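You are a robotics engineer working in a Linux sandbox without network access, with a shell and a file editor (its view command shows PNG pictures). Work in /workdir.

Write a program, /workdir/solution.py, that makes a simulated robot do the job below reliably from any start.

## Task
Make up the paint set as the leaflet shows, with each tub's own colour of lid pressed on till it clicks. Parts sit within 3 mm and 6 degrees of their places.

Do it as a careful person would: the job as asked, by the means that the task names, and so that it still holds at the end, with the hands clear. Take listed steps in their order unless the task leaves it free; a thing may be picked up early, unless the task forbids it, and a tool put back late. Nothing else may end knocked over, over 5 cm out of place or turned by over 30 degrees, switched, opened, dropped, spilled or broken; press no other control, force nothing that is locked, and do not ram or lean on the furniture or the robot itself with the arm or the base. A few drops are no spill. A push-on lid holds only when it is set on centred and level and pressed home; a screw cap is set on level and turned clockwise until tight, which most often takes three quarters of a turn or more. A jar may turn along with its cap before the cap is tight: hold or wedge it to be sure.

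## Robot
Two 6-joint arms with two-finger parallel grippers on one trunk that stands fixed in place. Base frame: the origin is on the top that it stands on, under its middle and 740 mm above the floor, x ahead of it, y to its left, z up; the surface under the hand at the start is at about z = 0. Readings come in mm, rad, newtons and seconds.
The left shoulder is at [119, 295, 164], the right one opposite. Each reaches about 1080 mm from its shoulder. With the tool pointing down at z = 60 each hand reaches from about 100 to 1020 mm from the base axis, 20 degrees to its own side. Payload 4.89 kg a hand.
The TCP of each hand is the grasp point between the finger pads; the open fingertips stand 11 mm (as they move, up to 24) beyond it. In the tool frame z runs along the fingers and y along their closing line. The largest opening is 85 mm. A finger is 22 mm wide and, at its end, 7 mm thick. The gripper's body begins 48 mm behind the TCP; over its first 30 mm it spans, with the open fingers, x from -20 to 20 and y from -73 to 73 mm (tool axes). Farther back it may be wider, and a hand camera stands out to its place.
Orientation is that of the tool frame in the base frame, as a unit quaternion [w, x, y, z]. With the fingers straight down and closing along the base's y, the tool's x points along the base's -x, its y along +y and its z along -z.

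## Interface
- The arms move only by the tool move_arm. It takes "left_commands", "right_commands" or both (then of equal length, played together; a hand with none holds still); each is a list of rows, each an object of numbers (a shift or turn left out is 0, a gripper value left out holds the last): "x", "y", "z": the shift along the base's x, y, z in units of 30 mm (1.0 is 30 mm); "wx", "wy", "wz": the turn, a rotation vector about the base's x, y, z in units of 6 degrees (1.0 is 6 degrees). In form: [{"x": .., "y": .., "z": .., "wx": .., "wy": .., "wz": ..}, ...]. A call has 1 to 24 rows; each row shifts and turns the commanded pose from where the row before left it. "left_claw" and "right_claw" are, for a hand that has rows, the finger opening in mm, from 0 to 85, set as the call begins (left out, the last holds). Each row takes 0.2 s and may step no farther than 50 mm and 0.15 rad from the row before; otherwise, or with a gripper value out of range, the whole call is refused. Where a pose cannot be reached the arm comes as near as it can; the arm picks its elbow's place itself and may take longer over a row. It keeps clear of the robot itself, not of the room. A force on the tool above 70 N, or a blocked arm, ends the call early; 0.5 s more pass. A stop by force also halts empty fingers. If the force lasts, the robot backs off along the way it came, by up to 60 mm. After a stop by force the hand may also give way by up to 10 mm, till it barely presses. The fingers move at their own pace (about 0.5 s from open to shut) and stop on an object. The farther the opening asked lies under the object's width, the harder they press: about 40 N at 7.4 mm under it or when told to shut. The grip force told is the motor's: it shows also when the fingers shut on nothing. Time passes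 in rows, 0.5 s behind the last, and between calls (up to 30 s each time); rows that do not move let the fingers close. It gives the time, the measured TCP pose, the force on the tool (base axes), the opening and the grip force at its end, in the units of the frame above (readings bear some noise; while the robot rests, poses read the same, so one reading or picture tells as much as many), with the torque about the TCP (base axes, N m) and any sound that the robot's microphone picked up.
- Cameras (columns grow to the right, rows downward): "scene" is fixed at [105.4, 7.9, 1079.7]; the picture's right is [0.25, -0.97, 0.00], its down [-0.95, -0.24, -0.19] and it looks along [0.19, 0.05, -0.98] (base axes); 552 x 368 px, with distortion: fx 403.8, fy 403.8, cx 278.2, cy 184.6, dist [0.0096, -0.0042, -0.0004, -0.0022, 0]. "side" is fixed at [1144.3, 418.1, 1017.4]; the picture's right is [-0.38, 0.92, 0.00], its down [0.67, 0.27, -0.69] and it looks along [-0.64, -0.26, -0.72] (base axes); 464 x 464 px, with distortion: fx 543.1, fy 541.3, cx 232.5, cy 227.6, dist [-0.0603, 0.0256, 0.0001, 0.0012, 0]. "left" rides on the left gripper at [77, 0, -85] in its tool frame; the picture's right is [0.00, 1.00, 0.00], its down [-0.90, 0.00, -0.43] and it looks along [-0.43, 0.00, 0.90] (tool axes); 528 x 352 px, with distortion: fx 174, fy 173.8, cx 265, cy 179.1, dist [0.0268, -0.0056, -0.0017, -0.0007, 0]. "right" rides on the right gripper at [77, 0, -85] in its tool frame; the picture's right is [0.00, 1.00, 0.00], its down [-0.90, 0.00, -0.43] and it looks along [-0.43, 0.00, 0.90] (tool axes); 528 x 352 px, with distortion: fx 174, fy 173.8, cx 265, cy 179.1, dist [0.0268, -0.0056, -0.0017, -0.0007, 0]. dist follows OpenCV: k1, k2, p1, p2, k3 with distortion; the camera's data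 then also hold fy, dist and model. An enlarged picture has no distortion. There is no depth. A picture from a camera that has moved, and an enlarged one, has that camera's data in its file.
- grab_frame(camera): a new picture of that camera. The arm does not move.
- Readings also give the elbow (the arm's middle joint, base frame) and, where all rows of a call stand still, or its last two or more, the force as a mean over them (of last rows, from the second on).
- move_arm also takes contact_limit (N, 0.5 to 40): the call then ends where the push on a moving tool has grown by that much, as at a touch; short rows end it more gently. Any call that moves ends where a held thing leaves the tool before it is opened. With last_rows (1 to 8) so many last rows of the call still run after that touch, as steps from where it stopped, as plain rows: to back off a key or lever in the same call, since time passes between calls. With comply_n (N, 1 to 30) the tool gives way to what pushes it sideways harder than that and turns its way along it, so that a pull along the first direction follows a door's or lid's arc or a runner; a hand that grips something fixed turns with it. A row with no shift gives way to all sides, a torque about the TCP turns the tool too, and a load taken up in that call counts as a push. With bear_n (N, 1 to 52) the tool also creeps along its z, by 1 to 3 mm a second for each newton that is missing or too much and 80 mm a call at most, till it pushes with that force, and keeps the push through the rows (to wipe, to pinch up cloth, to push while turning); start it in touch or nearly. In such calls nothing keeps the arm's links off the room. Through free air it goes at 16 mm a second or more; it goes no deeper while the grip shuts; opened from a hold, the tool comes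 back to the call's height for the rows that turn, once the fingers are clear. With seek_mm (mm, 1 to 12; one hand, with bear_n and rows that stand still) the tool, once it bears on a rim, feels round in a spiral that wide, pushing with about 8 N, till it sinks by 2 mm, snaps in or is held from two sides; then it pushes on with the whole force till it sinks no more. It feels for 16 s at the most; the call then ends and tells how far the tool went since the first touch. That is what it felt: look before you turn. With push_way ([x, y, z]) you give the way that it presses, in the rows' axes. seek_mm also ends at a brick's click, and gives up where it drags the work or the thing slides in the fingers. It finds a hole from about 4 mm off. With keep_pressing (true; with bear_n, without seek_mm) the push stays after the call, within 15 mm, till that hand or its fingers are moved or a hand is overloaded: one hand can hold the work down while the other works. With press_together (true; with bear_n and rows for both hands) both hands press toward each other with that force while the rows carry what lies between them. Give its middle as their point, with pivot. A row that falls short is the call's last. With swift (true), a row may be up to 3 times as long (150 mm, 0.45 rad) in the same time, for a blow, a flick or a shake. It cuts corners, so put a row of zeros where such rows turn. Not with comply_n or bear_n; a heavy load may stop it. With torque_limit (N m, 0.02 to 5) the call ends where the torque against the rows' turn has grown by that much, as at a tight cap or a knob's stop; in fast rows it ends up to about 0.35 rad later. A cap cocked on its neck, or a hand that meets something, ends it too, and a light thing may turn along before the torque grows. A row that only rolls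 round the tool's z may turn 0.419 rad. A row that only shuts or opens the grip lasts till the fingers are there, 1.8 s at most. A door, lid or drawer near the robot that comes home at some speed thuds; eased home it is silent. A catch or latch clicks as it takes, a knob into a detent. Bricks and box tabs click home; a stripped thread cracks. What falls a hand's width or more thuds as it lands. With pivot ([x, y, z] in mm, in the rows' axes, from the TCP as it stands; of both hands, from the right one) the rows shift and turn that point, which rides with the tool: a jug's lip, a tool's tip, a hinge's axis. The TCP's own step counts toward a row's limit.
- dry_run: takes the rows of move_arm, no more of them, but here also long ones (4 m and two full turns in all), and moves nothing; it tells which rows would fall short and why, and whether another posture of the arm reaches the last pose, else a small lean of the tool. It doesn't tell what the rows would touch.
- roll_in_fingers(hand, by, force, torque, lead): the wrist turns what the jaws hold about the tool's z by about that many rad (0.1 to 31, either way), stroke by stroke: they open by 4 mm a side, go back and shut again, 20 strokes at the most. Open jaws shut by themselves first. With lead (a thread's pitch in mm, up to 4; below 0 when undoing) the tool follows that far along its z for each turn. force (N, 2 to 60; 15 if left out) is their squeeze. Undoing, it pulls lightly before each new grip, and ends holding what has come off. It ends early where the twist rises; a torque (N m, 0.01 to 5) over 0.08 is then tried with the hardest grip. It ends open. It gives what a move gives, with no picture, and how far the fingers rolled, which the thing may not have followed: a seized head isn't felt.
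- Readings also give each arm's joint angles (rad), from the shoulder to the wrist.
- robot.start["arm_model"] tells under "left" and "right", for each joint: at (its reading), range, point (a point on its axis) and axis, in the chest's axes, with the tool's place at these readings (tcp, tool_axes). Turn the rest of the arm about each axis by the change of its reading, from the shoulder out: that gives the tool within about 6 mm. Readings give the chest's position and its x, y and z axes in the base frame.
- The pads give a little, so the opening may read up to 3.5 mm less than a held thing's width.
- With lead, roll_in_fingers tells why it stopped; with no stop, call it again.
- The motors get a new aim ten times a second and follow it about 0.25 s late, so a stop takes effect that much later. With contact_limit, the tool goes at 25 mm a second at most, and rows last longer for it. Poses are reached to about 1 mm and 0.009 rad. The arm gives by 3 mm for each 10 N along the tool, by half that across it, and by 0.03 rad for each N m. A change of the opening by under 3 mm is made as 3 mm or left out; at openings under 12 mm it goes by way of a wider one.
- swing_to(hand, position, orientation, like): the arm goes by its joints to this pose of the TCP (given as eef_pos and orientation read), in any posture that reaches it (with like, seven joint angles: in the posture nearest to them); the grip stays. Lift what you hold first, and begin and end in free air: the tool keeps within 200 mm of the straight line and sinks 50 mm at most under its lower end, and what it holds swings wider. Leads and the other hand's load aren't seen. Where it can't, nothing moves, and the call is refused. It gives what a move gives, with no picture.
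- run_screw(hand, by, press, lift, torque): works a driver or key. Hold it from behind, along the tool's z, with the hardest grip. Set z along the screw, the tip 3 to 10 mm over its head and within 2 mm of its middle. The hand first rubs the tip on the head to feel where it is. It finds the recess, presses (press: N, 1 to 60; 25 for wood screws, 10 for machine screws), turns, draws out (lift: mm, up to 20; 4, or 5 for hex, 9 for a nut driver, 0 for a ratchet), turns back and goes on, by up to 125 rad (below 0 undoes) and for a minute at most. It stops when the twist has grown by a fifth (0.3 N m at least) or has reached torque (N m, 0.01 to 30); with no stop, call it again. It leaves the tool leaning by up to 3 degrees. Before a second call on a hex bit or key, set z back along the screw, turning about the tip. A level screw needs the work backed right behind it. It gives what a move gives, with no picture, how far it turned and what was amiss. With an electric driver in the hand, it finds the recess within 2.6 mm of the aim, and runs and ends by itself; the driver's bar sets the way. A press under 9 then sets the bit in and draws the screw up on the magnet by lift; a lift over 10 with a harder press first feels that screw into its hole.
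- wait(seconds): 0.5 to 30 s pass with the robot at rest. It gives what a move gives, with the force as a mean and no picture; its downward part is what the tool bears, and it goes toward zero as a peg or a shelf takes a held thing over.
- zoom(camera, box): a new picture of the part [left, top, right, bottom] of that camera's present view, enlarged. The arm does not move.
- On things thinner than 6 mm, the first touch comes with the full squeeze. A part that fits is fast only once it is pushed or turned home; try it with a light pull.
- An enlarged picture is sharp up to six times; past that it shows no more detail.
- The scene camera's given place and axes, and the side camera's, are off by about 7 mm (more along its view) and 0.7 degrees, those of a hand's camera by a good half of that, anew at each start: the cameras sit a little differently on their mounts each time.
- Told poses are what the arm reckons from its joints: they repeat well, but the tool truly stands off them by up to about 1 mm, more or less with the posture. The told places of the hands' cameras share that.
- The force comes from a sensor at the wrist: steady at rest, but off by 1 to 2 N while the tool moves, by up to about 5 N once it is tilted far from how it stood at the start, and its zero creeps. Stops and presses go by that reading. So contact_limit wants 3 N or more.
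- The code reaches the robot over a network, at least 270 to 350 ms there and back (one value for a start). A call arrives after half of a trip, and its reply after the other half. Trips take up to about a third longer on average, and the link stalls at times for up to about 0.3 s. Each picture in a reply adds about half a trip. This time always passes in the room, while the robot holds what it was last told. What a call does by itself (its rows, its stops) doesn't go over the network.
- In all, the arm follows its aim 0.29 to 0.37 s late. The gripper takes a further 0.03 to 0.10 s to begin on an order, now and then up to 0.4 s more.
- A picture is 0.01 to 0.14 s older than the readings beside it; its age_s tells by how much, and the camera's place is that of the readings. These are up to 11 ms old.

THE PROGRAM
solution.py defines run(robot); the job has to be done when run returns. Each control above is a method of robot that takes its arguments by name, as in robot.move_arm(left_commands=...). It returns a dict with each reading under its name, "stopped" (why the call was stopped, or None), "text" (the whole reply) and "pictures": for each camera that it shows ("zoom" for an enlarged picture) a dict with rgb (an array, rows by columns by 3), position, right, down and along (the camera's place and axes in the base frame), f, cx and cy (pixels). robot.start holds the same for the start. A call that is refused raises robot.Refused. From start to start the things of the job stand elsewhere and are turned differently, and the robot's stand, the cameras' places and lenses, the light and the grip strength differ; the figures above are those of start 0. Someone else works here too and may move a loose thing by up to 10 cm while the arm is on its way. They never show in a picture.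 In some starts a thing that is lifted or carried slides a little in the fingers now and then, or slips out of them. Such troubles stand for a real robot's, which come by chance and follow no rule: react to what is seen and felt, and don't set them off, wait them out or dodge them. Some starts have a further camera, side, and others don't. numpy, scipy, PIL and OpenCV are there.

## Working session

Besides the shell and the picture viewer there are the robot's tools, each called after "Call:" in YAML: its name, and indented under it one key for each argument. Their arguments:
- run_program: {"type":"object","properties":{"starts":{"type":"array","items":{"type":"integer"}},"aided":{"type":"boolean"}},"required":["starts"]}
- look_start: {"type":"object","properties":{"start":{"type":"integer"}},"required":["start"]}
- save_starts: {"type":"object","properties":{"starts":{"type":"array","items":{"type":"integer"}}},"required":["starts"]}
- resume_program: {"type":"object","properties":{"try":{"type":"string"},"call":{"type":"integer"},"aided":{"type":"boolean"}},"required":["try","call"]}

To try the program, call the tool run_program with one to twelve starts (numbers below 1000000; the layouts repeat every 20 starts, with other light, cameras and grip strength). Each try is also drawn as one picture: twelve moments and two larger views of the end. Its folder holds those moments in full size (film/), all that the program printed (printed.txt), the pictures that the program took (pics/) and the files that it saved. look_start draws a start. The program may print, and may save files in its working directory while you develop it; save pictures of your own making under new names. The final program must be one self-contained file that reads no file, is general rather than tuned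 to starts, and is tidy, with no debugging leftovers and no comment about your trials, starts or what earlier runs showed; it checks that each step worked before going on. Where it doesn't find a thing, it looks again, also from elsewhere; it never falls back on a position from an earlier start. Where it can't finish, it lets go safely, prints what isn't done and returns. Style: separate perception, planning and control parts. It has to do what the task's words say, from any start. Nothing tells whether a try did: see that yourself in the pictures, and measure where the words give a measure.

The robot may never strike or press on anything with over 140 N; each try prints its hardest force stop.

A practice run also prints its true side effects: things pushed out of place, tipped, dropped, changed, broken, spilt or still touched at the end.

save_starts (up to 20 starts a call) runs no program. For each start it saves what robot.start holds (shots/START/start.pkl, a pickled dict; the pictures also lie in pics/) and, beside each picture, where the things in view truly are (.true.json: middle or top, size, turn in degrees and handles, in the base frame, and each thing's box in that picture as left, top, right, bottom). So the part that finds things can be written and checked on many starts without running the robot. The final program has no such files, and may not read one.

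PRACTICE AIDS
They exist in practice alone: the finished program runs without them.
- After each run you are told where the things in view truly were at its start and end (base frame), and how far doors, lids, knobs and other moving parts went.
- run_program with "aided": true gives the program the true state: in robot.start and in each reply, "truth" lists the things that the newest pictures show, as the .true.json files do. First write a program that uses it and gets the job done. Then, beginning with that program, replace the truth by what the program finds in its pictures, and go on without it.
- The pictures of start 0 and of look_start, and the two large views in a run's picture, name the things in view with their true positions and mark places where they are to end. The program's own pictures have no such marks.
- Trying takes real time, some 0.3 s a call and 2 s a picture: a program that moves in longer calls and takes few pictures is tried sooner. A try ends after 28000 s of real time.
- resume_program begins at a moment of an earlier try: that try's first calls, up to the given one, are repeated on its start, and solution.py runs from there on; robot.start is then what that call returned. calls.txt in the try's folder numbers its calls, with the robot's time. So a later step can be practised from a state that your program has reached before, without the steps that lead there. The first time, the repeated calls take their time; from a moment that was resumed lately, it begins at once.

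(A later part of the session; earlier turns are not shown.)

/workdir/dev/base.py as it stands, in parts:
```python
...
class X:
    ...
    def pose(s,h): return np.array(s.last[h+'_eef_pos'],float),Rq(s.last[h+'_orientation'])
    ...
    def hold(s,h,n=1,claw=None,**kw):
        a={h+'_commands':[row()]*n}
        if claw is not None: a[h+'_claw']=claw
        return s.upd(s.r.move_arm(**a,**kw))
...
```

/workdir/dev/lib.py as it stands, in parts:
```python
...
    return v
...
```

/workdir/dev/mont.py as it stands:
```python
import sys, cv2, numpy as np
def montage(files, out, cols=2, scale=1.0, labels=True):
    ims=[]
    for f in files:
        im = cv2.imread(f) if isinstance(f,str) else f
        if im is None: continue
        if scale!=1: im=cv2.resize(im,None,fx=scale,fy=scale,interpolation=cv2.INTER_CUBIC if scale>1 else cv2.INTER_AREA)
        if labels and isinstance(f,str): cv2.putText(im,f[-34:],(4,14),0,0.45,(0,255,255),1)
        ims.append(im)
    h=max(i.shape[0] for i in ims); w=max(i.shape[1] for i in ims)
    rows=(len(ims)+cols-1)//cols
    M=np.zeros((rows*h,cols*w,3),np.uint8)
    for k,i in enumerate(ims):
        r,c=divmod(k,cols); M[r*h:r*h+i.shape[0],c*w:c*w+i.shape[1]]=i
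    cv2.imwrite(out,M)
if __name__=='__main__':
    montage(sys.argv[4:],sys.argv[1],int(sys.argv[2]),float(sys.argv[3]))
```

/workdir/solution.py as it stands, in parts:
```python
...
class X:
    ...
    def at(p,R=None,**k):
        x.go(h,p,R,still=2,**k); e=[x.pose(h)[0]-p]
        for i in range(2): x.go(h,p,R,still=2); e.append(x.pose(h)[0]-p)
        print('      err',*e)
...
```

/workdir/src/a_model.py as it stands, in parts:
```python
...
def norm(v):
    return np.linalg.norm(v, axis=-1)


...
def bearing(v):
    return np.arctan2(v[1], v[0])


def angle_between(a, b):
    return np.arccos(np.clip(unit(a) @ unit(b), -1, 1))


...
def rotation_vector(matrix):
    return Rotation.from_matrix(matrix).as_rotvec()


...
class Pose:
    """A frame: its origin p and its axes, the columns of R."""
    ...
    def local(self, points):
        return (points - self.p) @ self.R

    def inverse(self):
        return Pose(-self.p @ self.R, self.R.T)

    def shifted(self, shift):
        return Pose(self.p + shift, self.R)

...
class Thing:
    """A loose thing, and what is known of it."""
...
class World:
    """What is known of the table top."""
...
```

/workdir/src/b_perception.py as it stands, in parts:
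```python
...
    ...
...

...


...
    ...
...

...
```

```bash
        self.parts = tubs + lids + [self.brush]

    def fittings(self, without=None):
        """All that is on the holder, in its frame."""
        placed = [part.at(part.seat) for part in self.parts if part.placed and part is not without]
        return RINGS + [Body(SOCKET, GREY, BRUSH_SEAT)] + placed

    def loose(self, without=None):
        return [thing.at(thing.pose) for thing in self.parts + [self.block] if thing.pose and thing is not without]

    def bodies(self, without=None):
        return [body.within(self.holder) for body in self.fittings(without) if self.holder] + self.loose(without)

    def obstacles(self, without=None):
        plate = [PLATE.within(self.holder)] if self.holder else []
        stand = [STAND.within(self.stand).grown(6)] if self.stand else []
        return self.bodies(without) + plate + stand + self.strangers + POST

    def move(self, thing, pose):
        thing.pose, thing.hint = pose, None
        if thing is self.block and self.brush_in_block:
            self.brush.pose = pose.shifted(BRUSH_IN_BLOCK)


# ======================================================================================================================
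# Model of the robot
# ======================================================================================================================

POST = [Balls.along(((0, 0, 0), (0, 0, 15), 52), ((0, 0, 50), (0, 0, 100), 26), ((0, 0, 100), (-200, 0, 900), 21)),
        Box.spanning((-120, 74), (-28, 28), (76, 102))]
DOWN = np.diag([-1.0, 1.0, -1.0])
CAMERA_AXES = rotation(-25.5 * DEG * Y) @ rotation(90 * DEG * Z)
CAMERA = Pose([77, 0, -85], CAMERA_AXES)
WIDE_OPEN = 85


def tool_axes(yaw, pitch=0.0):
    """The axes of a tool that points down, turned by yaw; pitch raises the camera's side."""
    return rotation(yaw * Z) @ DOWN @ rotation(pitch * Y)


def fingertip(gap):
    """How far the fingers reach beyond the TCP."""
    return np.sqrt(57 ** 2 - (gap / 2 - 6) ** 2) - 32.9


def finger_boxes(gap):
    """Pads, finger backs and knuckles, in the tool frame."""
    tip = fingertip(gap)
    return [Box.spanning((-x, x), side * (gap / 2 + np.array(y)), tip - np.array(z)) for side in (-1, 1)
            for x, y, z in ((11, (0, 7.5), (0, 38)), (8, (7.5, 14), (8, 40)), (14, (0, 28), (34, 66)))]


PALM = Box.spanning((-20, 20), (-73, 73), (-78, -48))
HOUSINGS = [Box.spanning((-38, 38), (-38, 38), (-130, -72)), Box.spanning((-54, -30), (-22, 22), (-127, -63)),
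            Box.spanning((40, 107), (-18, 18), (-128, -72))]


@lru_cache(maxsize=None)
def hand_skin(gap):
    """Balls over the hand's surface, in the tool frame; their radii are the room that is to be left."""
    fingers = np.concatenate([box.surface(11) for box in finger_boxes(gap)])
    rest = np.concatenate([box.surface(24) for box in [PALM] + HOUSINGS])
    rest = rest[(rest[:, 2] > -100) | (norm(rest[:, :2]) > 50)]
    room = np.clip(1 + 0.1 * (fingertip(gap) - fingers[:, 2]), 1, 5)
    return Balls(np.concatenate([fingers, rest]), np.concatenate([room, np.full(len(rest), 8.0)]))


class Arm:
    """The kinematics of one arm, with its elbow up."""
    SHOULDER_HEIGHT, UPPER_ARM, FOREARM, WRIST_OFFSET, WRIST_LENGTH, TOOL_LENGTH = 164, 425, 392, 134, 100, 242

    def __init__(self, side, foot):
        self.side, self.sign, self.foot = side, 1 if side == 'right' else -1, np.array([foot[0], foot[1], 0.0])

    def posture(self, tool):
        """The links as rods and the angle of the last joint; None where the tool's pose is out of reach."""
        wrist = tool.p - self.TOOL_LENGTH * tool.axis
        distance = norm((wrist - self.foot)[:2])
        if distance < self.WRIST_OFFSET + 40:
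            return None
        pan = wrap(bearing(wrist - self.foot) - np.arcsin(self.sign * self.WRIST_OFFSET / distance))
        ahead, across = heading(pan), heading(pan + np.pi / 2)
        link = np.cross(tool.axis, across)
        if norm(link) < 0.35 or abs(pan) > 2.93:
            return None
        link, aside = unit(link), self.sign * across
        shoulder, knuckle = self.foot + self.SHOULDER_HEIGHT * Z, wrist - self.WRIST_LENGTH * link
        out, up = (knuckle - shoulder) @ ahead, knuckle[2] - shoulder[2]
        span = np.hypot(out, up)
        if not 150 < span < self.UPPER_ARM + self.FOREARM - 6:
            return None
        rise = np.arctan2(up, out) + np.arccos((self.UPPER_ARM ** 2 + span ** 2 - self.FOREARM ** 2)
                                               / (2 * self.UPPER_ARM * span))
        elbow = shoulder + self.UPPER_ARM * (np.cos(rise) * ahead + np.sin(rise) * Z)
        roll = np.arctan2(link @ tool.R[:, 1], -link @ tool.R[:, 0])
        if abs(roll) > 2.95:
            return None
        forearm_end = knuckle - (self.WRIST_OFFSET - 7) * aside
        inner = [(self.foot, shoulder, 66), (shoulder, shoulder + 145 * aside, 64),
                 (shoulder + 138 * aside, elbow + 138 * aside, 52)]
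        outer = [(elbow + 145 * aside, elbow + 7 * aside, 62), (elbow + 7 * aside, forearm_end, 44),
                 (forearm_end - 10 * aside, knuckle, 44), (knuckle - 15 * link, wrist, 44),
                 (wrist - 15 * tool.axis, tool.p - 130 * tool.axis, 44)]
        return inner, outer, roll

    def solid(self, tool):
        """Balls that fill the arm and its hand."""
        inner, outer, _ = self.posture(tool) or ([(self.foot, self.foot + 200 * Z, 200)], [], 0)
        hand = [(tool(a), tool(b), r) for a, b, r in (((0, -45, -60), (0, 45, -60), 40), ((0, 0, -100), CAMERA.p, 38),
                                                      ((0, -35, -5), (0, 35, -5), 28))]
        return Balls.along(*inner, *outer, *hand)

    def parked(self):
        """A folded pose behind the arm's foot, where the shoulder too is turned away from the work."""
        pan = -self.sign * 160 * DEG
        place = self.foot + 330 * heading(pan) + self.sign * self.WRIST_OFFSET * heading(pan + np.pi / 2)
        return Pose(place + 340 * Z, tool_axes(pan))


E
cat > b_perception.py <<'E'
# ======================================================================================================================
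# Perception
# ======================================================================================================================

# Each colour's hue and how far it may stray, in degrees.
HUES = {RED: (-2, 12), ORANGE: (19, 9), YELLOW: (49, 13), GREEN: (128, 38), BLUE: (-136, 18), PURPLE: (-93, 22),
        WOOD: (34, 15)}
WORK_ZONE = Box.spanning((-60, 760), (-620, 620), (-100, 200))

# How far a first guess may be off, along and about a thing's own axes.
ON_TABLE = np.array([10, 10, 0, 0, 0, 0])
HOLDER_ON_TABLE = np.array([10, 10, 0, 0, 0, 0.1])
IN_FINGERS = np.array([2, 0.2, 2, 0, 0.04, 0])
ANY_WAY = np.array([6, 6, 6, 0.3, 0.3, 0])


class View:
    """A picture without distortion or colour cast, its camera's pose, and the screens that hide things in it."""

    def __init__(self, picture, pose, screens):
        self.pose, self.screens, self.f = pose, screens, picture['f']
        self.centre = np.array([picture['cx'], picture['cy']])
        rgb = np.asarray(picture['rgb'], np.float32)
        if picture.get('dist') is not None:
            lens, ideal = (np.array([[self.f, 0, self.centre[0]], [0, fy, self.centre[1]], [0, 0, 1]])
                           for fy in (picture.get('fy', self.f), self.f))
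            rgb = cv2.undistort(rgb, lens, np.asarray(picture['dist'], float), None, ideal)
        rgb = cv2.GaussianBlur(rgb, (0, 0), 0.7)
        sample = rgb[::4, ::4].reshape(-1, 3) + 1
        sample = sample[sample.max(1) > 0.6 * np.median(sample.max(1))]
        rgb = rgb / np.median(sample / sample.mean(1, keepdims=True), axis=0)
        warm, green = rgb[..., 0] - (rgb[..., 1] + rgb[..., 2]) / 2, 0.866 * (rgb[..., 1] - rgb[..., 2])
        self.grey, self.chroma, self.hue = rgb.mean(2), np.hypot(warm, green), np.degrees(np.arctan2(green, warm))
        self.saturation = self.chroma / (rgb.max(2) + 15)
        self.size = np.array(self.grey.shape[::-1])
        self.strengths = {}

    def strength(self, colour):
        """How much of this colour each pixel has."""
        if colour not in self.strengths:
            hue, stray = HUES[colour]
            off = abs((self.hue - hue + 180) % 360 - 180)
            self.strengths[colour] = self.chroma * np.clip(0.5 + (stray - off) / 4, 0, 1)
        return self.strengths[colour]

    def mask(self, colour):
        return (self.strength(colour) > 0.5 * self.chroma) & (self.saturation > 0.21)

    def project(self, points, pose=None):
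        local = (pose or self.pose).local(points)
        return self.centre + self.f * local[..., :2] / np.maximum(local[..., 2:], 1)

    def scale(self, points):
        """Pixels to the millimetre at these points."""
        return self.f / np.maximum(self.pose.local(points)[..., 2], 1)

    def rays(self, pixels):
        flat = (pixels - self.centre) / self.f
        return unit(np.concatenate([flat, np.ones_like(flat[..., :1])], axis=-1) @ self.pose.R.T)

    def at_height(self, pixel, height):
        ray = self.rays(pixel)
        return self.pose.p + ray * (height - self.pose.p[2]) / min(ray[2], -1e-3)

    def contains(self, pixels):
        return ((pixels > 2) & (pixels < self.size - 3)).all(-1)

    @staticmethod
    def sample(image, pixels):
        return cv2.remap(image.astype(np.float32), pixels.astype(np.float32), None, cv2.INTER_LINEAR)

    def render(self, pixels, bodies, screens=True):
        """The distance and the colour that these pixels would show of the bodies."""
        rays = self.rays(pixels).reshape(-1, 3)
        depth, colours = np.full(len(rays), np.inf), np.full(len(rays), GREY)
        for body in bodies:
            to = body.middle - self.pose.p
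            near = np.flatnonzero(to @ to - (rays @ to) ** 2 < body.shape.size ** 2)
            if len(near):
                run, coloured = body.shape.hit(body.pose.local(self.pose.p), rays[near] @ body.pose.R)
                first = run < depth[near]
                depth[near[first]], colours[near[first]] = run[first], np.where(coloured[first], body.colour, GREY)
        if screens:
            for screen in self.screens:
                colours[screen.hit(self.pose.p, rays) < depth] = HIDDEN
            colours[~self.contains(pixels).ravel()] = HIDDEN
        return depth.reshape(pixels.shape[:-1]), colours.reshape(pixels.shape[:-1])

    def blobs(self, colour):
        """The middles of the patches of this colour over the table, with their widths."""
        _, _, stats, _ = cv2.connectedComponentsWithStats(self.mask(colour).astype(np.uint8))
        found = []
        for left, top, width, height, area in stats[1:][stats[1:, 4] >= 12]:
            pixel = np.array([left + (width - 1) / 2, top + (height - 1) / 2])
            point = self.at_height(pixel, 16)
            scale = self.scale(point)
            steep = self.rays(pixel)[2] < -0.5
            if steep and area > 50 * scale ** 2 and WORK_ZONE.distance(point) < 0:
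                found.append((point, max(width, height) / scale))
        return found


# ---- Fine places, from the edges of coloured surfaces ----------------------------------------------------------------

class Edges(NamedTuple):
    """Points of a model, and the edges that a view shows for them."""
    view: View
    points: np.ndarray
    pixels: np.ndarray
    normals: np.ndarray
    scales: np.ndarray
    expected: int

    def misfit(self, frame, camera=None):
        return ((self.view.project(frame(self.points), camera) - self.pixels) * self.normals).sum(1) / self.scales

    def agreeing(self, frame, camera=None):
        return int((abs(self.misfit(frame, camera)) < 0.35 + 0.6 / self.scales).sum())


class Fit(NamedTuple):
    pose: Pose
    support: float      # the share of the expected edge points that the pictures bear out
    edges: list


def trace_edges(view, frame, members, others, reach):
    """Look for the members' colour edges within reach of where they would show if their frame stood at frame."""
    bodies = [member.within(frame) for member in members]
    points, tangents, colours = [], [], []
    for body in bodies:
        local, along = body.shape.contours(body.pose.local(view.pose.p))
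        points.append(body.pose(local))
        tangents.append(along @ body.pose.R.T)
        colours.append(np.full(len(local), body.colour))
    points, tangents, colours = map(np.concatenate, (points, tangents, colours))
    pixels, scales = view.project(points), view.scale(points)
    normals = unit(view.project(points + 0.1 * tangents) - pixels)[:, ::-1] * [1, -1]

    across = np.array([-0.8, -0.06, 0.06, 0.8])[:, None, None]
    depth, shown = view.render(pixels + across * scales[:, None] * normals, bodies + others)
    own = shown == colours
    clean = (own[0] == own[1]) & (own[1] != own[2]) & (own[2] == own[3]) & (shown != HIDDEN).all(0) & (colours >= 0)
    clean &= abs(depth[1:3].min(0) - norm(points - view.pose.p)) < 2.5
    normals = np.where(own[0][:, None], normals, -normals)
    points, pixels, normals, scales, colours = (a[clean] for a in (points, pixels, normals, scales, colours))
    if not len(points):
        return Edges(view, points, pixels, normals, scales, 0)

    half = max(reach * np.median(scales), 1.5)
    step = max(0.5, half / 40)
    offsets = np.arange(-np.ceil(half / step) - 3, np.ceil(half / step) + 4) * step
    lines = pixels[:, None] + normals[:, None] * offsets[:, None]
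    strength = np.zeros(lines.shape[:2])
    for colour in set(colours):
        strength[colours == colour] = view.sample(view.strength(colour), lines[colours == colour])
    # The compressed strength picks the border of the colour and not of its shading; the plain one then places it.
    compressed = strength / (strength + 30)
    fall = compressed[:, 1:-5] - compressed[:, 5:-1]
    chosen, rows = fall.argmax(1) + 3, np.arange(len(fall))
    slope = np.maximum(strength[:, :-1] - strength[:, 1:], 0) ** 2
    weights = slope * (abs(np.arange(slope.shape[1]) + 1 - chosen[:, None]) <= 4)
    offset = weights @ (offsets[:-1] + step / 2) / (weights.sum(1) + 1e-9)
    found = fall[rows, chosen - 3] > 0.09
    return Edges(view, frame.local(points[found]), (pixels + normals * offset[:, None])[found], normals[found],
                 scales[found], len(points))


def fit_frame(views, guess, members, others, spread, reaches=(5, 2.5, 1.2), pivot=np.zeros(3)):
    """Move the frame of a rigid group of bodies until their edges lie on those in the pictures."""
    free = spread > 0

    def frame(x):
        step = np.zeros(6)
        step[free] = x * spread[free]
        return guess.nudged(step, pivot)

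    x, edges = np.zeros(free.sum()), []
    for reach in reaches:
        edges = [trace_edges(view, frame(x), members, others, reach) for view in views]
        x = least_squares(lambda x: np.concatenate([e.misfit(frame(x)) for e in edges] + [0.4 * x * min(reach / 6, 1)]),
                          x, loss='cauchy', f_scale=reach / 5, max_nfev=25).x
    expected = sum(e.expected for e in edges)
    return Fit(frame(x), sum(e.agreeing(frame(x)) for e in edges) / max(expected, 16), edges)


def fit_thing(views, thing, guess, others, spread, reaches=(5, 2.5, 1.2)):
    return fit_frame(views, guess, [thing.at(Pose(np.zeros(3)))], others, spread, reaches, thing.shape.grip)


# ---- Rough places, from the outlines of coloured patches -------------------------------------------------------------

class Patch:
    """A square of a view round a point, sampled evenly: which samples have a colour, and which may be trusted."""

    def __init__(self, view, point, colour, others, size, reach):
        self.view, self.colour, self.point = view, colour, point
        self.pitch = max(size / 24, 1.0)
        self.margin = int(reach / self.pitch) + 1
        count = int(1.25 * size / self.pitch) + 5 + self.margin
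        line = np.arange(-count, count + 1) * self.pitch * view.scale(point)
        self.pixels = view.project(point) + np.stack(np.meshgrid(line, line), axis=-1)
        depth, shown = view.render(self.pixels, others)
        taken = cv2.dilate((shown == colour).astype(np.uint8), np.ones((5, 5), np.uint8)) > 0
        self.open = ~(taken | (shown == HIDDEN) | (depth < norm(point - view.pose.p) - 5))
        self.coloured = (view.sample(view.mask(colour), self.pixels) > 0.5) & self.open

    def match(self, body):
        """Slide the body's outline over the patch. Gives the overlap's worth and quality, and the body's pixel."""
        inner = self.pixels[self.margin:-self.margin, self.margin:-self.margin]
        outline = (self.view.render(inner, [body], screens=False)[1] == self.colour).astype(np.float32)
        wider = cv2.dilate(outline, np.ones((9, 9), np.uint8))
        both, visible, nearby = (cv2.matchTemplate(image.astype(np.float32), template, cv2.TM_CCORR) for
                                 image, template in ((self.coloured, outline), (self.open, outline),
                                                     (self.coloured, wider)))
        worth = np.where(visible > max(0.4 * outline.sum(), 20), 3 * both - visible - nearby, -1e6)
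        best = np.unravel_index(worth.argmax(), worth.shape)
        quality = both[best] / (visible[best] + nearby[best] - both[best]) if worth[best] > -1e6 else np.nan
        shift = self.pixels[best] - inner[0, 0]
        return worth[best] * self.pitch ** 2, quality, self.view.project(body.middle) + shift


def spot(view, body, others, reach):
    """Look for a body near its place, at its height. Gives worth, quality (nan if it cannot be seen) and pose."""
    pixel = view.project(body.middle)
    if not view.contains(pixel) or view.rays(pixel)[2] > -0.55:
        return -np.inf, np.nan, body.pose
    worth, quality, pixel = Patch(view, body.middle, body.colour, others, body.shape.size, reach).match(body)
    return worth, quality, body.pose.shifted(view.at_height(pixel, body.middle[2]) - body.middle)


def locate_holder(views, world, spread=HOLDER_ON_TABLE):
    """The fit of the holder: where it was, or else wherever its pattern of colours shows. None if it is not seen."""
    def fit(guess):
        return fit_frame(views, guess, RINGS, [body.within(guess) for body in world.fittings()[len(RINGS):]]
                         + world.loose(), spread, reaches=(7, 3.5, 1.5, 1.2))

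    if world.holder:
        found = fit(world.holder)
        if found.support > 0.6:
            return found
    blobs = [(colour, point) for view in views for colour in RING_SEATS for point, width in view.blobs(colour)
             if 18 < width < 75]
    guesses = []
    for (c0, p0), (c1, p1) in combinations(blobs, 2):
        seen, true = p1 - p0, RING_SEATS[c1].p - RING_SEATS[c0].p
        if c0 != c1 and abs(norm(seen) - norm(true)) < 12:
            turn = rotation((bearing(seen) - bearing(true)) * Z)
            guess = Pose(((p0 + p1) / 2 - turn @ (RING_SEATS[c0].p + true / 2)) * [1, 1, 0], turn)
            misses = [min([norm((point - guess(seat.p))[:2]) for c, point in blobs if c == colour] + [16])
                      for colour, seat in RING_SEATS.items()]
            guesses.append((sum(misses), sum(miss < 16 for miss in misses), guess))
    for _, matched, guess in sorted(guesses, key=lambda entry: entry[0])[:4]:
        if matched >= 3:
            found = fit(guess)
            if found.support > 0.55:
                return found
    return None


def locate_loose(views, world, reach=12):
    """Bring the places of the loose things up to date, as far as these views show them standing on the table."""
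    def best(thing, poses, reach):
        others = [] if thing is world.block and world.brush_in_block else world.bodies(without=thing)
        found = [spot(view, thing.at(pose), others, reach) for view, pose in poses]
        return max(found, key=lambda entry: entry[0], default=(-np.inf, np.nan, None))

    missing = []
    for thing in world.parts[:-1] + [world.block]:
        if thing.pose:
            _, quality, pose = best(thing, [(view, thing.pose) for view in views], reach)
            if quality > 0.6 and thing.pose.lean < 0.01:
                world.move(thing, pose)
            elif not quality > 0.4:
                missing.append(thing)
        elif not thing.placed:
            missing.append(thing)
    blobs = {colour: [(view, point) for view in views for point, width in view.blobs(colour) if width < 130]
             for colour in {thing.colour for thing in missing}}
    found = []
    for thing in missing:
        near = [(view, Pose(point * [1, 1, 0])) for view, point in blobs[thing.colour]
                if not thing.pose or norm(point - thing.pose.p) < 150]
        found.append((*best(thing, near, 16), thing))
    for _, _, pose, thing in sorted((entry for entry in found if entry[1] > 0.68), key=lambda entry: -entry[1]):
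        if all(norm((body.pose.p - pose.p)[:2]) > 24 for body in world.loose(without=thing) if body.shape is not BRUSH):
            world.move(thing, pose)


def locate_strays(views, world):
    """Patches of colour that no known thing accounts for, largest first: (area, colour, place)."""
    strays = []
    for view, colour in product(views, HUES):
        for point, width in view.blobs(colour):
            patch = Patch(view, point, colour, world.bodies(), min(width, 170) / 2, 0)
            solid = cv2.morphologyEx(patch.coloured.astype(np.uint8), cv2.MORPH_OPEN, np.ones((3, 3), np.uint8)) > 0
            if solid.sum() * patch.pitch ** 2 > 70:
                strays.append((solid.sum() * patch.pitch ** 2, colour, view.at_height(patch.pixels[solid].mean(0), 16)))
    return sorted(strays, key=lambda entry: -entry[0])


def locate_stand(view):
    """The pose of the leaflet's stand, from its bright sheet against the table; None if that is not seen."""
    zone = np.array(list(product(np.linspace(150, 450, 12), np.linspace(-350, 350, 24), [0])))
    table = np.median(view.sample(view.grey, view.project(zone)[None]))
    bright = np.clip((view.grey / table - 1.15) / 0.25, 0, 1)
    lower = [((0, y, 0), Z) for y in np.linspace(-190, 190, 14)]
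    sides = [((0, side * SHEET_HALF_WIDTH, z), -side * Y) for side in (-1, 1) for z in np.linspace(20, 200, 7)]
    border, inward = np.array(lower + sides, float).transpose(1, 0, 2)

    def search(xs, ys, yaws, depth):
        places, results = np.array(list(product(xs, ys, [0]))), []
        for yaw in yaws:
            turn = rotation(yaw * Z)
            inside, outside = (view.project(places[:, None] + SHEET(border + way * inward) @ turn.T)
                               for way in (depth, -depth))
            step = view.sample(bright, inside) - view.sample(bright, outside)
            score = (step * (view.contains(inside) & view.contains(outside))).sum(1)
            top = score >= score.max() - 0.3
            results.append((score.max(), *np.median(places[top], axis=0)[:2], yaw))
        return max(results)

    _, x, y, yaw = search(np.arange(300, 720, 8), np.arange(-450, 450, 8), np.arange(-24, 25, 3) * DEG, 14)
    around = np.arange(-16, 17, 1.5)
    score, x, y, yaw = search(x + around, y + around, yaw + np.arange(-4, 4.1, 0.5) * DEG, 5)
    return Pose([x, y, 0], rotation(yaw * Z)) if score > 10 else None


def calibrate(tools, fits, mount):
    """The camera's pose in the tool frame, the holder's pose and the worst support, from several views of it."""
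    guess = fits[0].pose
    guess = Pose(guess.p * [1, 1, 0], rotation(bearing(guess.R[:, 0]) * Z))
    spread = np.array([6, 6, 6, 0.01, 0.01, 0.01])

    def poses(x):
        return mount.nudged(x[:6] * spread), guess.nudged(np.array([x[6], x[7], 0, 0, 0, x[8] / 100]))

    def misfit(x):
        camera, holder = poses(x)
        return np.concatenate([fit.edges[0].misfit(holder, tool @ camera) for tool, fit in zip(tools, fits)]
                              + [2 * x[:6]])

    x = least_squares(misfit, np.zeros(9), loss='soft_l1', f_scale=0.4).x
    camera, holder = poses(x)
    worst = max(np.median(abs(fit.edges[0].misfit(holder, tool @ camera))) for tool, fit in zip(tools, fits))
    return camera, holder, worst


E
cat > /workdir/dev/lib.py <<'E'
import sys,pickle,glob,json,time,numpy as np,cv2
sys.path.insert(0,'/workdir/dev')
from mont import montage
from util import start,truth,loadpic
for _f in sorted(glob.glob('/workdir/src/[a-e]_*.py')): exec(compile(open(_f).read(),_f,'exec'),globals())
np.set_printoptions(precision=2,suppress=True,linewidth=170)
def Rq(q): return Rotation.from_quat([q[1],q[2],q[3],q[0]]).as_matrix()
def told(pic):
    U,_,V=np.linalg.svd(np.c_[pic['right'],pic['down'],pic['along']]); return Pose(pic['position'],U@V)
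def logview(l,mount):
    tool=Pose(l['pos'],told(l['pic']).R@CAMERA.R.T)
    v=View(l['pic'],tool@mount,[b.grown(1.5).within(tool) for b in finger_boxes(l['gap'])+[PALM]]); v.rgb=l['pic']['rgb']; v.tool=tool
    return v
def overlay(view,bodies,edges=(),scale=1,text=''):
    im=cv2.resize(view.rgb[:,:,::-1],None,fx=scale,fy=scale,interpolation=cv2.INTER_CUBIC).copy(); H,W=im.shape[:2]
    px=(np.stack(np.meshgrid(np.arange(W),np.arange(H)),-1)+.5)/scale-.5
    d=np.zeros((H,W)); c=np.zeros((H,W),int)
    for r in range(0,H,60): d[r:r+60],c[r:r+60]=view.render(px[r:r+60],bodies)
    e=np.zeros((H,W),bool); e[1:]|=c[1:]!=c[:-1]; e[:,1:]|=c[:,1:]!=c[:,:-1]
    d=np.minimum(d,5000); e2=np.zeros((H,W),bool); e2[1:]|=abs(d[1:]-d[:-1])>6; e2[:,1:]|=abs(d[:,1:]-d[:,:-1])>6
    im[e2&(c!=HIDDEN)]=(0,255,0); im[e]=(255,255,0); im[c==HIDDEN]=im[c==HIDDEN]//2+np.array([0,0,50],np.uint8)
    for E in edges:
        for u in E.pixels: cv2.circle(im,tuple((((u+.5)*scale-.5)*16).astype(int)),16,(255,0,255),-1,cv2.LINE_AA,4)
    cv2.putText(im,text,(4,18),0,0.55,(0,255,255),1)
    return im
E
cd /workdir; cat > tmp/t1.py <<'E'
import sys; sys.path.insert(0,'dev')
from lib import *
L=pickle.load(open('runs/004_start0/log.pkl','rb'))
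w=World(); V=[logview(l,CAMERA) for l in L[:9]]; F=[]
for v in V:
    t=time.time(); w.holder=None; f=locate_holder([v],w,np.array([10,10,10,.02,.02,.1])); F.append(f); print(f.pose.p,np.degrees(bearing(f.pose.R[:,0])).round(2),round(f.support,2),f.edges[0].expected,round(time.time()-t,2))
for idx in (range(9),[0,1,2,3],[1,2,4,6],[0,3,7,8]):
    cam,h,worst=calibrate([V[i].tool for i in idx],[F[i] for i in idx],CAMERA)
    print(cam.p-CAMERA.p,np.degrees(rotation_vector(CAMERA.R.T@cam.R)),h.p,np.degrees(bearing(h.R[:,0])),worst)
cam,h,worst=calibrate([v.tool for v in V],F,CAMERA); pickle.dump((cam.p,cam.R,h.p,h.R),open('tmp/cal.pkl','wb'))
L6=pickle.load(open('runs/006_start0/log.pkl','rb')); L7=pickle.load(open('runs/007_start0/log.pkl','rb'))
ims=[]
for l,sh,col,z in [(L6[11],TUB,YELLOW,35),(L6[12],TUB,YELLOW,35),(L7[0],TUB,BLUE,35),(L7[9],TUB,ORANGE,35),(L7[18],TUB,GREEN,35),(L7[2],LID,BLUE,25),(L7[3],LID,BLUE,25),(L7[4],LID,BLUE,25),(L7[11],LID,PURPLE,25),(L7[12],LID,PURPLE,25),(L7[20],LID,GREEN,25),(L7[21],LID,GREEN,25)]:
    v=logview(l,cam); th=Thing('',sh,col); g=v.tool@Pose([0,0,z],DOWN); oth=[]
    if 'over' in l['tag']: oth=[b.within(h) for b in RINGS]+[th.at(None)._replace(shape=TUB,pose=h@RING_SEATS[col])]
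    t=time.time(); f=fit_thing([v],th,g,oth,IN_FINGERS*2); hold=v.tool.inverse()@f.pose
    print(l['tag'],col,l['pos'][2],hold.p,np.degrees(rotation_vector(DOWN@hold.R)),round(f.support,2),f.edges[0].expected,np.median(f.edges[0].misfit(f.pose)).round(2),round(time.time()-t,2))
    ims.append(overlay(v,[th.at(f.pose)]+oth,f.edges))
montage(ims[::2],'tmp/m1.png',3)
E
python3 tmp/t1.py
```

```text
[329.65 199.52   8.64] 1.05 0.94 556 0.13
[329.81 196.45   8.38] 1.02 0.98 573 0.15
[332.61 194.65   8.08] 1.12 0.98 569 0.12
[333.22 201.47   8.25] 1.09 0.96 572 0.12
[335.69 199.56   8.04] 1.02 0.95 570 0.13
[326.74 199.96   5.93] 1.15 0.97 570 0.1
[329.89 199.72   8.51] 1.08 0.94 468 0.11
[331.35 198.66   9.35] 1.07 0.93 568 0.14
[334.62 198.88   9.58] 1.04 0.98 567 0.12
[-2.25 -1.44  8.44] [-0.14 -0.04 -0.19] [332.79 197.88   0.  ] 1.212470653269698 0.24822759155103927
[-1.25 -1.01  8.7 ] [-0.32 -0.14 -0.13] [332.82 197.91   0.  ] 1.1284160400945789 0.2551650404430973
[-2.28 -1.17  8.23] [-0.1  -0.12 -0.01] [332.75 198.02   0.  ] 1.0174867421776623 0.18628507278874334
[-2.44 -1.56  8.66] [-0.17  0.   -0.38] [333.03 197.6    0.  ] 1.403755134942835 0.23964852936668085
tub0 2 35.9 [ 1.25 -0.23 33.63] [-0.   -1.63  0.  ] 0.95 82 0.01 0.04
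tub1 2 79.4 [ 1.16 -0.26 33.67] [ 0.  -1.8  0. ] 0.88 81 0.01 0.03
tub1 4 84.5 [ 0.81 -0.16 33.65] [-0.   -1.19 -0.  ] 0.93 81 0.08 0.03
tub1 1 84.5 [ 2.58 -0.27 32.81] [-0.   -1.75 -0.  ] 1.0 82 -0.01 0.02
tub1 3 85.5 [ 1.36 -0.17 33.58] [ 0.   -1.39 -0.  ] 0.99 82 0.05 0.02
lid0 4 24.5 [-0.25 -0.21 24.12] [-0.   -0.77 -0.  ] 1.0 39 0.0 0.02
lid1 4 90.9 [-0.37 -0.21 24.24] [ 0.   -1.01  0.  ] 1.0 39 0.0 0.02
lid over tub 4 68.2 [-0.81 -0.26 24.7 ] [ 0.   -1.96 -0.  ] 0.97 37 -0.0 0.02
lid0 5 25.9 [ 0.63 -0.13 25.87] [ 0.   -0.38  0.  ] 1.0 38 -0.01 0.02
lid1 5 89.4 [ 0.7  -0.14 25.91] [0.   0.51 0.  ] 1.0 40 0.0 0.02
lid0 3 26.2 [ 0.51 -0.13 26.52] [-0.   -1.01  0.  ] 1.0 39 -0.0 0.02
lid1 3 90.0 [ 0.32 -0.11 26.75] [ 0.  -1.4 -0. ] 1.0 38 -0.01 0.02
```

View /workdir/tmp/m1.png

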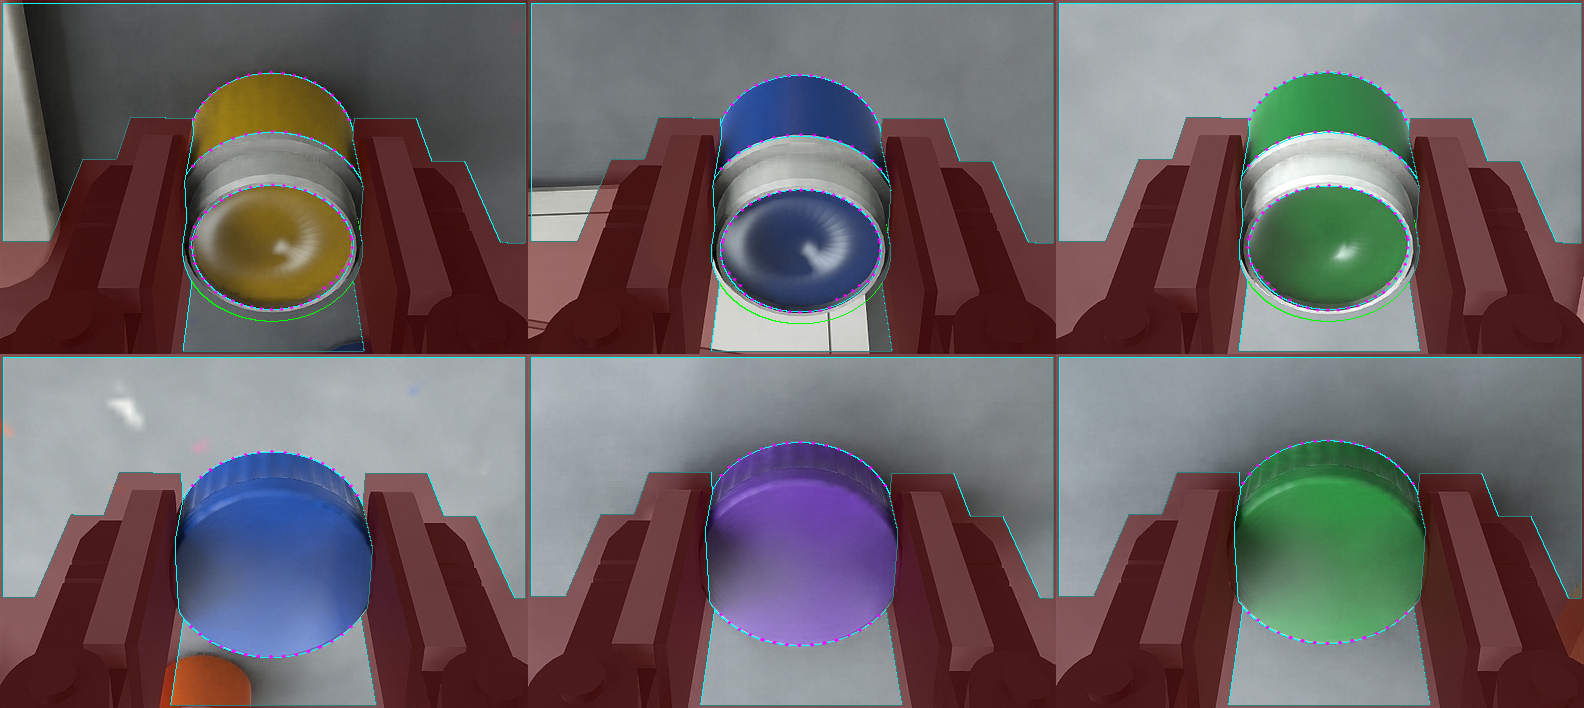

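```bash
cd /workdir; cat > tmp/t2.py <<'E'
import sys; sys.path.insert(0,'dev')
from lib import *
L=pickle.load(open('runs/004_start0/log.pkl','rb')); L6=pickle.load(open('runs/006_start0/log.pkl','rb')); L7=pickle.load(open('runs/007_start0/log.pkl','rb'))
w=World(); LL=L[:9]+[L[i] for i in (13,15,17)]; V=[logview(l,CAMERA) for l in LL]; F=[]
for v in V[:9]:
    w.holder=None; F.append(locate_holder([v],w,np.array([10,10,10,.02,.02,.1])))
for mode in ('tcp','cam','avg'):
    tools=[]
    for l,v in zip(LL,V[:9]):
        pc=told(l['pic']).p-v.tool.R@np.array([76.05,0,-84.85])
        tools.append(Pose({'tcp':v.tool.p,'cam':pc,'avg':(pc+v.tool.p)/2}[mode],v.tool.R))
    cam,h,worst=calibrate(tools,F,CAMERA)
    print(mode,cam.p-CAMERA.p,np.degrees(rotation_vector(CAMERA.R.T@cam.R)),h.p,np.degrees(bearing(h.R[:,0])).round(2),np.array([np.median(abs(f.edges[0].misfit(h,t@cam))) for t,f in zip(tools,F)]))
cam,h,worst=calibrate([v.tool for v in V[:9]],F,CAMERA)
def bycircle(views,th,g,spread,others=()):
    for v in views:
        f=fit_thing([v],th,g(v),list(others),spread); E=f.edges[0]; m=E.misfit(f.pose); out=[]
        r=norm(E.points[:,:2]).round(2); z=E.points[:,2].round(2); eye=f.pose.local(v.pose.p); near=E.points[:,:2]@eye[:2]>0
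        for k in sorted({(a,b,n) for a,b,n in zip(r,z,near)}):
            s=(r==k[0])&(z==k[1])&(near==k[2])
            if s.sum()>3: out.append(f"r{k[0]} z{k[1]} {'near' if k[2] else 'far'} {-np.median(m[s]):+.2f}")
        print(f.pose.p,f'{np.degrees(angle_between(eye,Z)):.0f}deg',' | '.join(out))
print('tub'); bycircle([logview(L6[i],cam) for i in (0,1,2,3,4,10,11)],Thing('',TUB,YELLOW),lambda v:Pose([442,307,0]),ON_TABLE)
for i,c in ((0,BLUE),(9,ORANGE),(18,GREEN)): bycircle([logview(L7[i],cam)],Thing('',TUB,c),lambda v:v.tool@Pose([0,0,35],DOWN),ON_TABLE)
print('lid'); bycircle([logview(L6[i],cam) for i in (5,6,7,8,9)]+[logview(L7[1],cam)],Thing('',LID,BLUE),lambda v:Pose([266,-15,0]),ON_TABLE)
ims=[]
th=Thing('',BRUSH,WOOD); bl=Thing('',BLOCK,WOOD)
for i in (23,24,25):
    v=logview(L6[i],cam); f=fit_thing([v],bl,Pose([491,-42,0]),[th.at(Pose([491,-42,8]))],ON_TABLE); g=fit_thing([v],th,f.pose.shifted(8*Z),[bl.at(f.pose)],np.array([1,1,0,.03,.03,0])); print(f.pose.p,f.support,g.pose.p,g.pose.axis,g.support)
    ims.append(overlay(v,[bl.at(f.pose),th.at(g.pose)],f.edges+g.edges))
for i in (26,27,28):
    v=logview(L6[i],cam); g=fit_thing([v],th,v.tool@Pose([0,0,109.7],DOWN),[bl.at(f.pose)],IN_FINGERS*[1,1,1,1,1,1]); hold=v.tool.inverse()@g.pose; print(hold.p,np.degrees(rotation_vector(DOWN@hold.R)),g.support,g.edges[0].expected)
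    ims.append(overlay(v,[bl.at(f.pose),th.at(g.pose)],g.edges))
for i in (25,26,27):
    v=logview(L[i],CAMERA); ims.append(overlay(v,[bl.at(f.pose),th.at(f.pose.shifted(8*Z))]))
montage(ims,'tmp/m1.png',3)
E
python3 tmp/t2.py
```

```text
tcp [-2.25 -1.44  8.44] [-0.14 -0.04 -0.19] [332.79 197.88   0.  ] 1.21 [0.22 0.2  0.19 0.24 0.19 0.2  0.16 0.23 0.25]
cam [-3.46 -1.64  8.44] [-0.05  0.01 -0.41] [333.53 197.48   0.  ] 1.43 [0.2  0.17 0.21 0.25 0.19 0.2  0.19 0.22 0.34]
avg [-2.85 -1.54  8.44] [-0.1  -0.02 -0.29] [333.16 197.69   0.  ] 1.31 [0.19 0.17 0.2  0.25 0.19 0.18 0.17 0.23 0.28]
tub
[442.5  306.98   0.  ] 1deg r12.1 z28.8 far +0.05 | r12.1 z28.8 near +0.06
[442.48 306.92   0.  ] 1deg r12.1 z28.8 far +0.07 | r12.1 z28.8 near +0.07
[441.84 307.06   0.  ] 28deg r12.1 z28.8 far +0.45 | r12.1 z30.0 near +0.10 | r15.5 z0.9 near -0.12 | r15.5 z21.2 near -0.16
[442.52 307.16   0.  ] 41deg r12.1 z28.8 far +0.58 | r12.1 z30.0 near +0.12 | r15.5 z0.9 near -0.15 | r15.5 z21.2 near -0.23
[442.23 306.98   0.  ] 53deg r12.1 z28.8 far +0.66 | r12.1 z30.0 near +0.18 | r14.6 z0.0 near -0.18 | r15.5 z0.9 near -0.12 | r15.5 z21.2 near -0.34
[441.41 306.73   0.  ] 34deg r12.1 z28.8 far +0.62 | r12.1 z30.0 near +0.07 | r15.5 z0.9 near -0.13 | r15.5 z21.2 near -0.18
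[441.75 306.3    0.  ] 33deg r12.1 z28.8 far +0.76 | r12.1 z30.0 near +0.05 | r15.5 z0.9 near -0.11 | r15.5 z21.2 near -0.16
[508.17 328.71  49.5 ] 34deg r12.1 z28.8 far +0.22 | r12.1 z30.0 near +0.01 | r15.5 z0.9 near -0.14 | r15.5 z21.2 near -0.24
[375.57 -35.91  49.5 ] 33deg r12.1 z28.8 far +0.70 | r12.1 z30.0 near +0.13 | r15.5 z0.9 near -0.20 | r15.5 z21.2 near -0.10
[220.62  55.41  50.51] 33deg r12.1 z28.8 far +0.30 | r12.1 z30.0 near +0.09 | r15.5 z0.9 near -0.14 | r15.5 z21.2 near -0.25
lid
[265.74 -14.69   0.  ] 1deg r17.0 z11.3 far -0.11 | r17.0 z11.3 near -0.12
[266.21 -14.95   0.  ] 1deg r17.0 z11.3 far -0.13 | r17.0 z11.3 near -0.15
[265.36 -14.73   0.  ] 29deg r17.0 z0.0 near -0.02 | r17.0 z11.3 far -0.04 | r17.0 z11.3 near -0.07
[265.89 -14.58   0.  ] 44deg r16.3 z12.0 far +0.05 | r17.0 z0.0 near +0.02 | r17.0 z11.3 far -0.06
[265.72 -14.63   0.  ] 58deg r16.3 z12.0 far +0.01 | r17.0 z0.0 near -0.00 | r17.0 z11.3 far -0.02
[265.25 -15.3    0.  ] 36deg r16.3 z12.0 far +0.07 | r17.0 z0.0 near +0.03 | r17.0 z11.3 far -0.06 | r17.0 z11.3 near -0.12
[490.68 -42.84   0.  ] 0.7258064516129032 [494.55 -42.02   8.03] [-0.02 -0.01  1.  ] 0.95
[490.48 -42.56   0.  ] 0.7142857142857143 [479.41 -42.71   8.74] [0.13 0.   0.99] 0.8653846153846154
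[490.64 -42.56   0.  ] 0.6964285714285714 [491.94 -43.23   8.01] [ 0.01 -0.    1.  ] 0.9411764705882353
[ 10.81   0.22 105.53] [-0.    5.36 -0.  ] 0.7333333333333333 60
[ 14.     0.38 107.43] [-0.    9.14 -0.  ] 0.5714285714285714 49
[15.73  0.54 76.85] [ 0.   17.25 -0.  ] 0.9242424242424242 66
```

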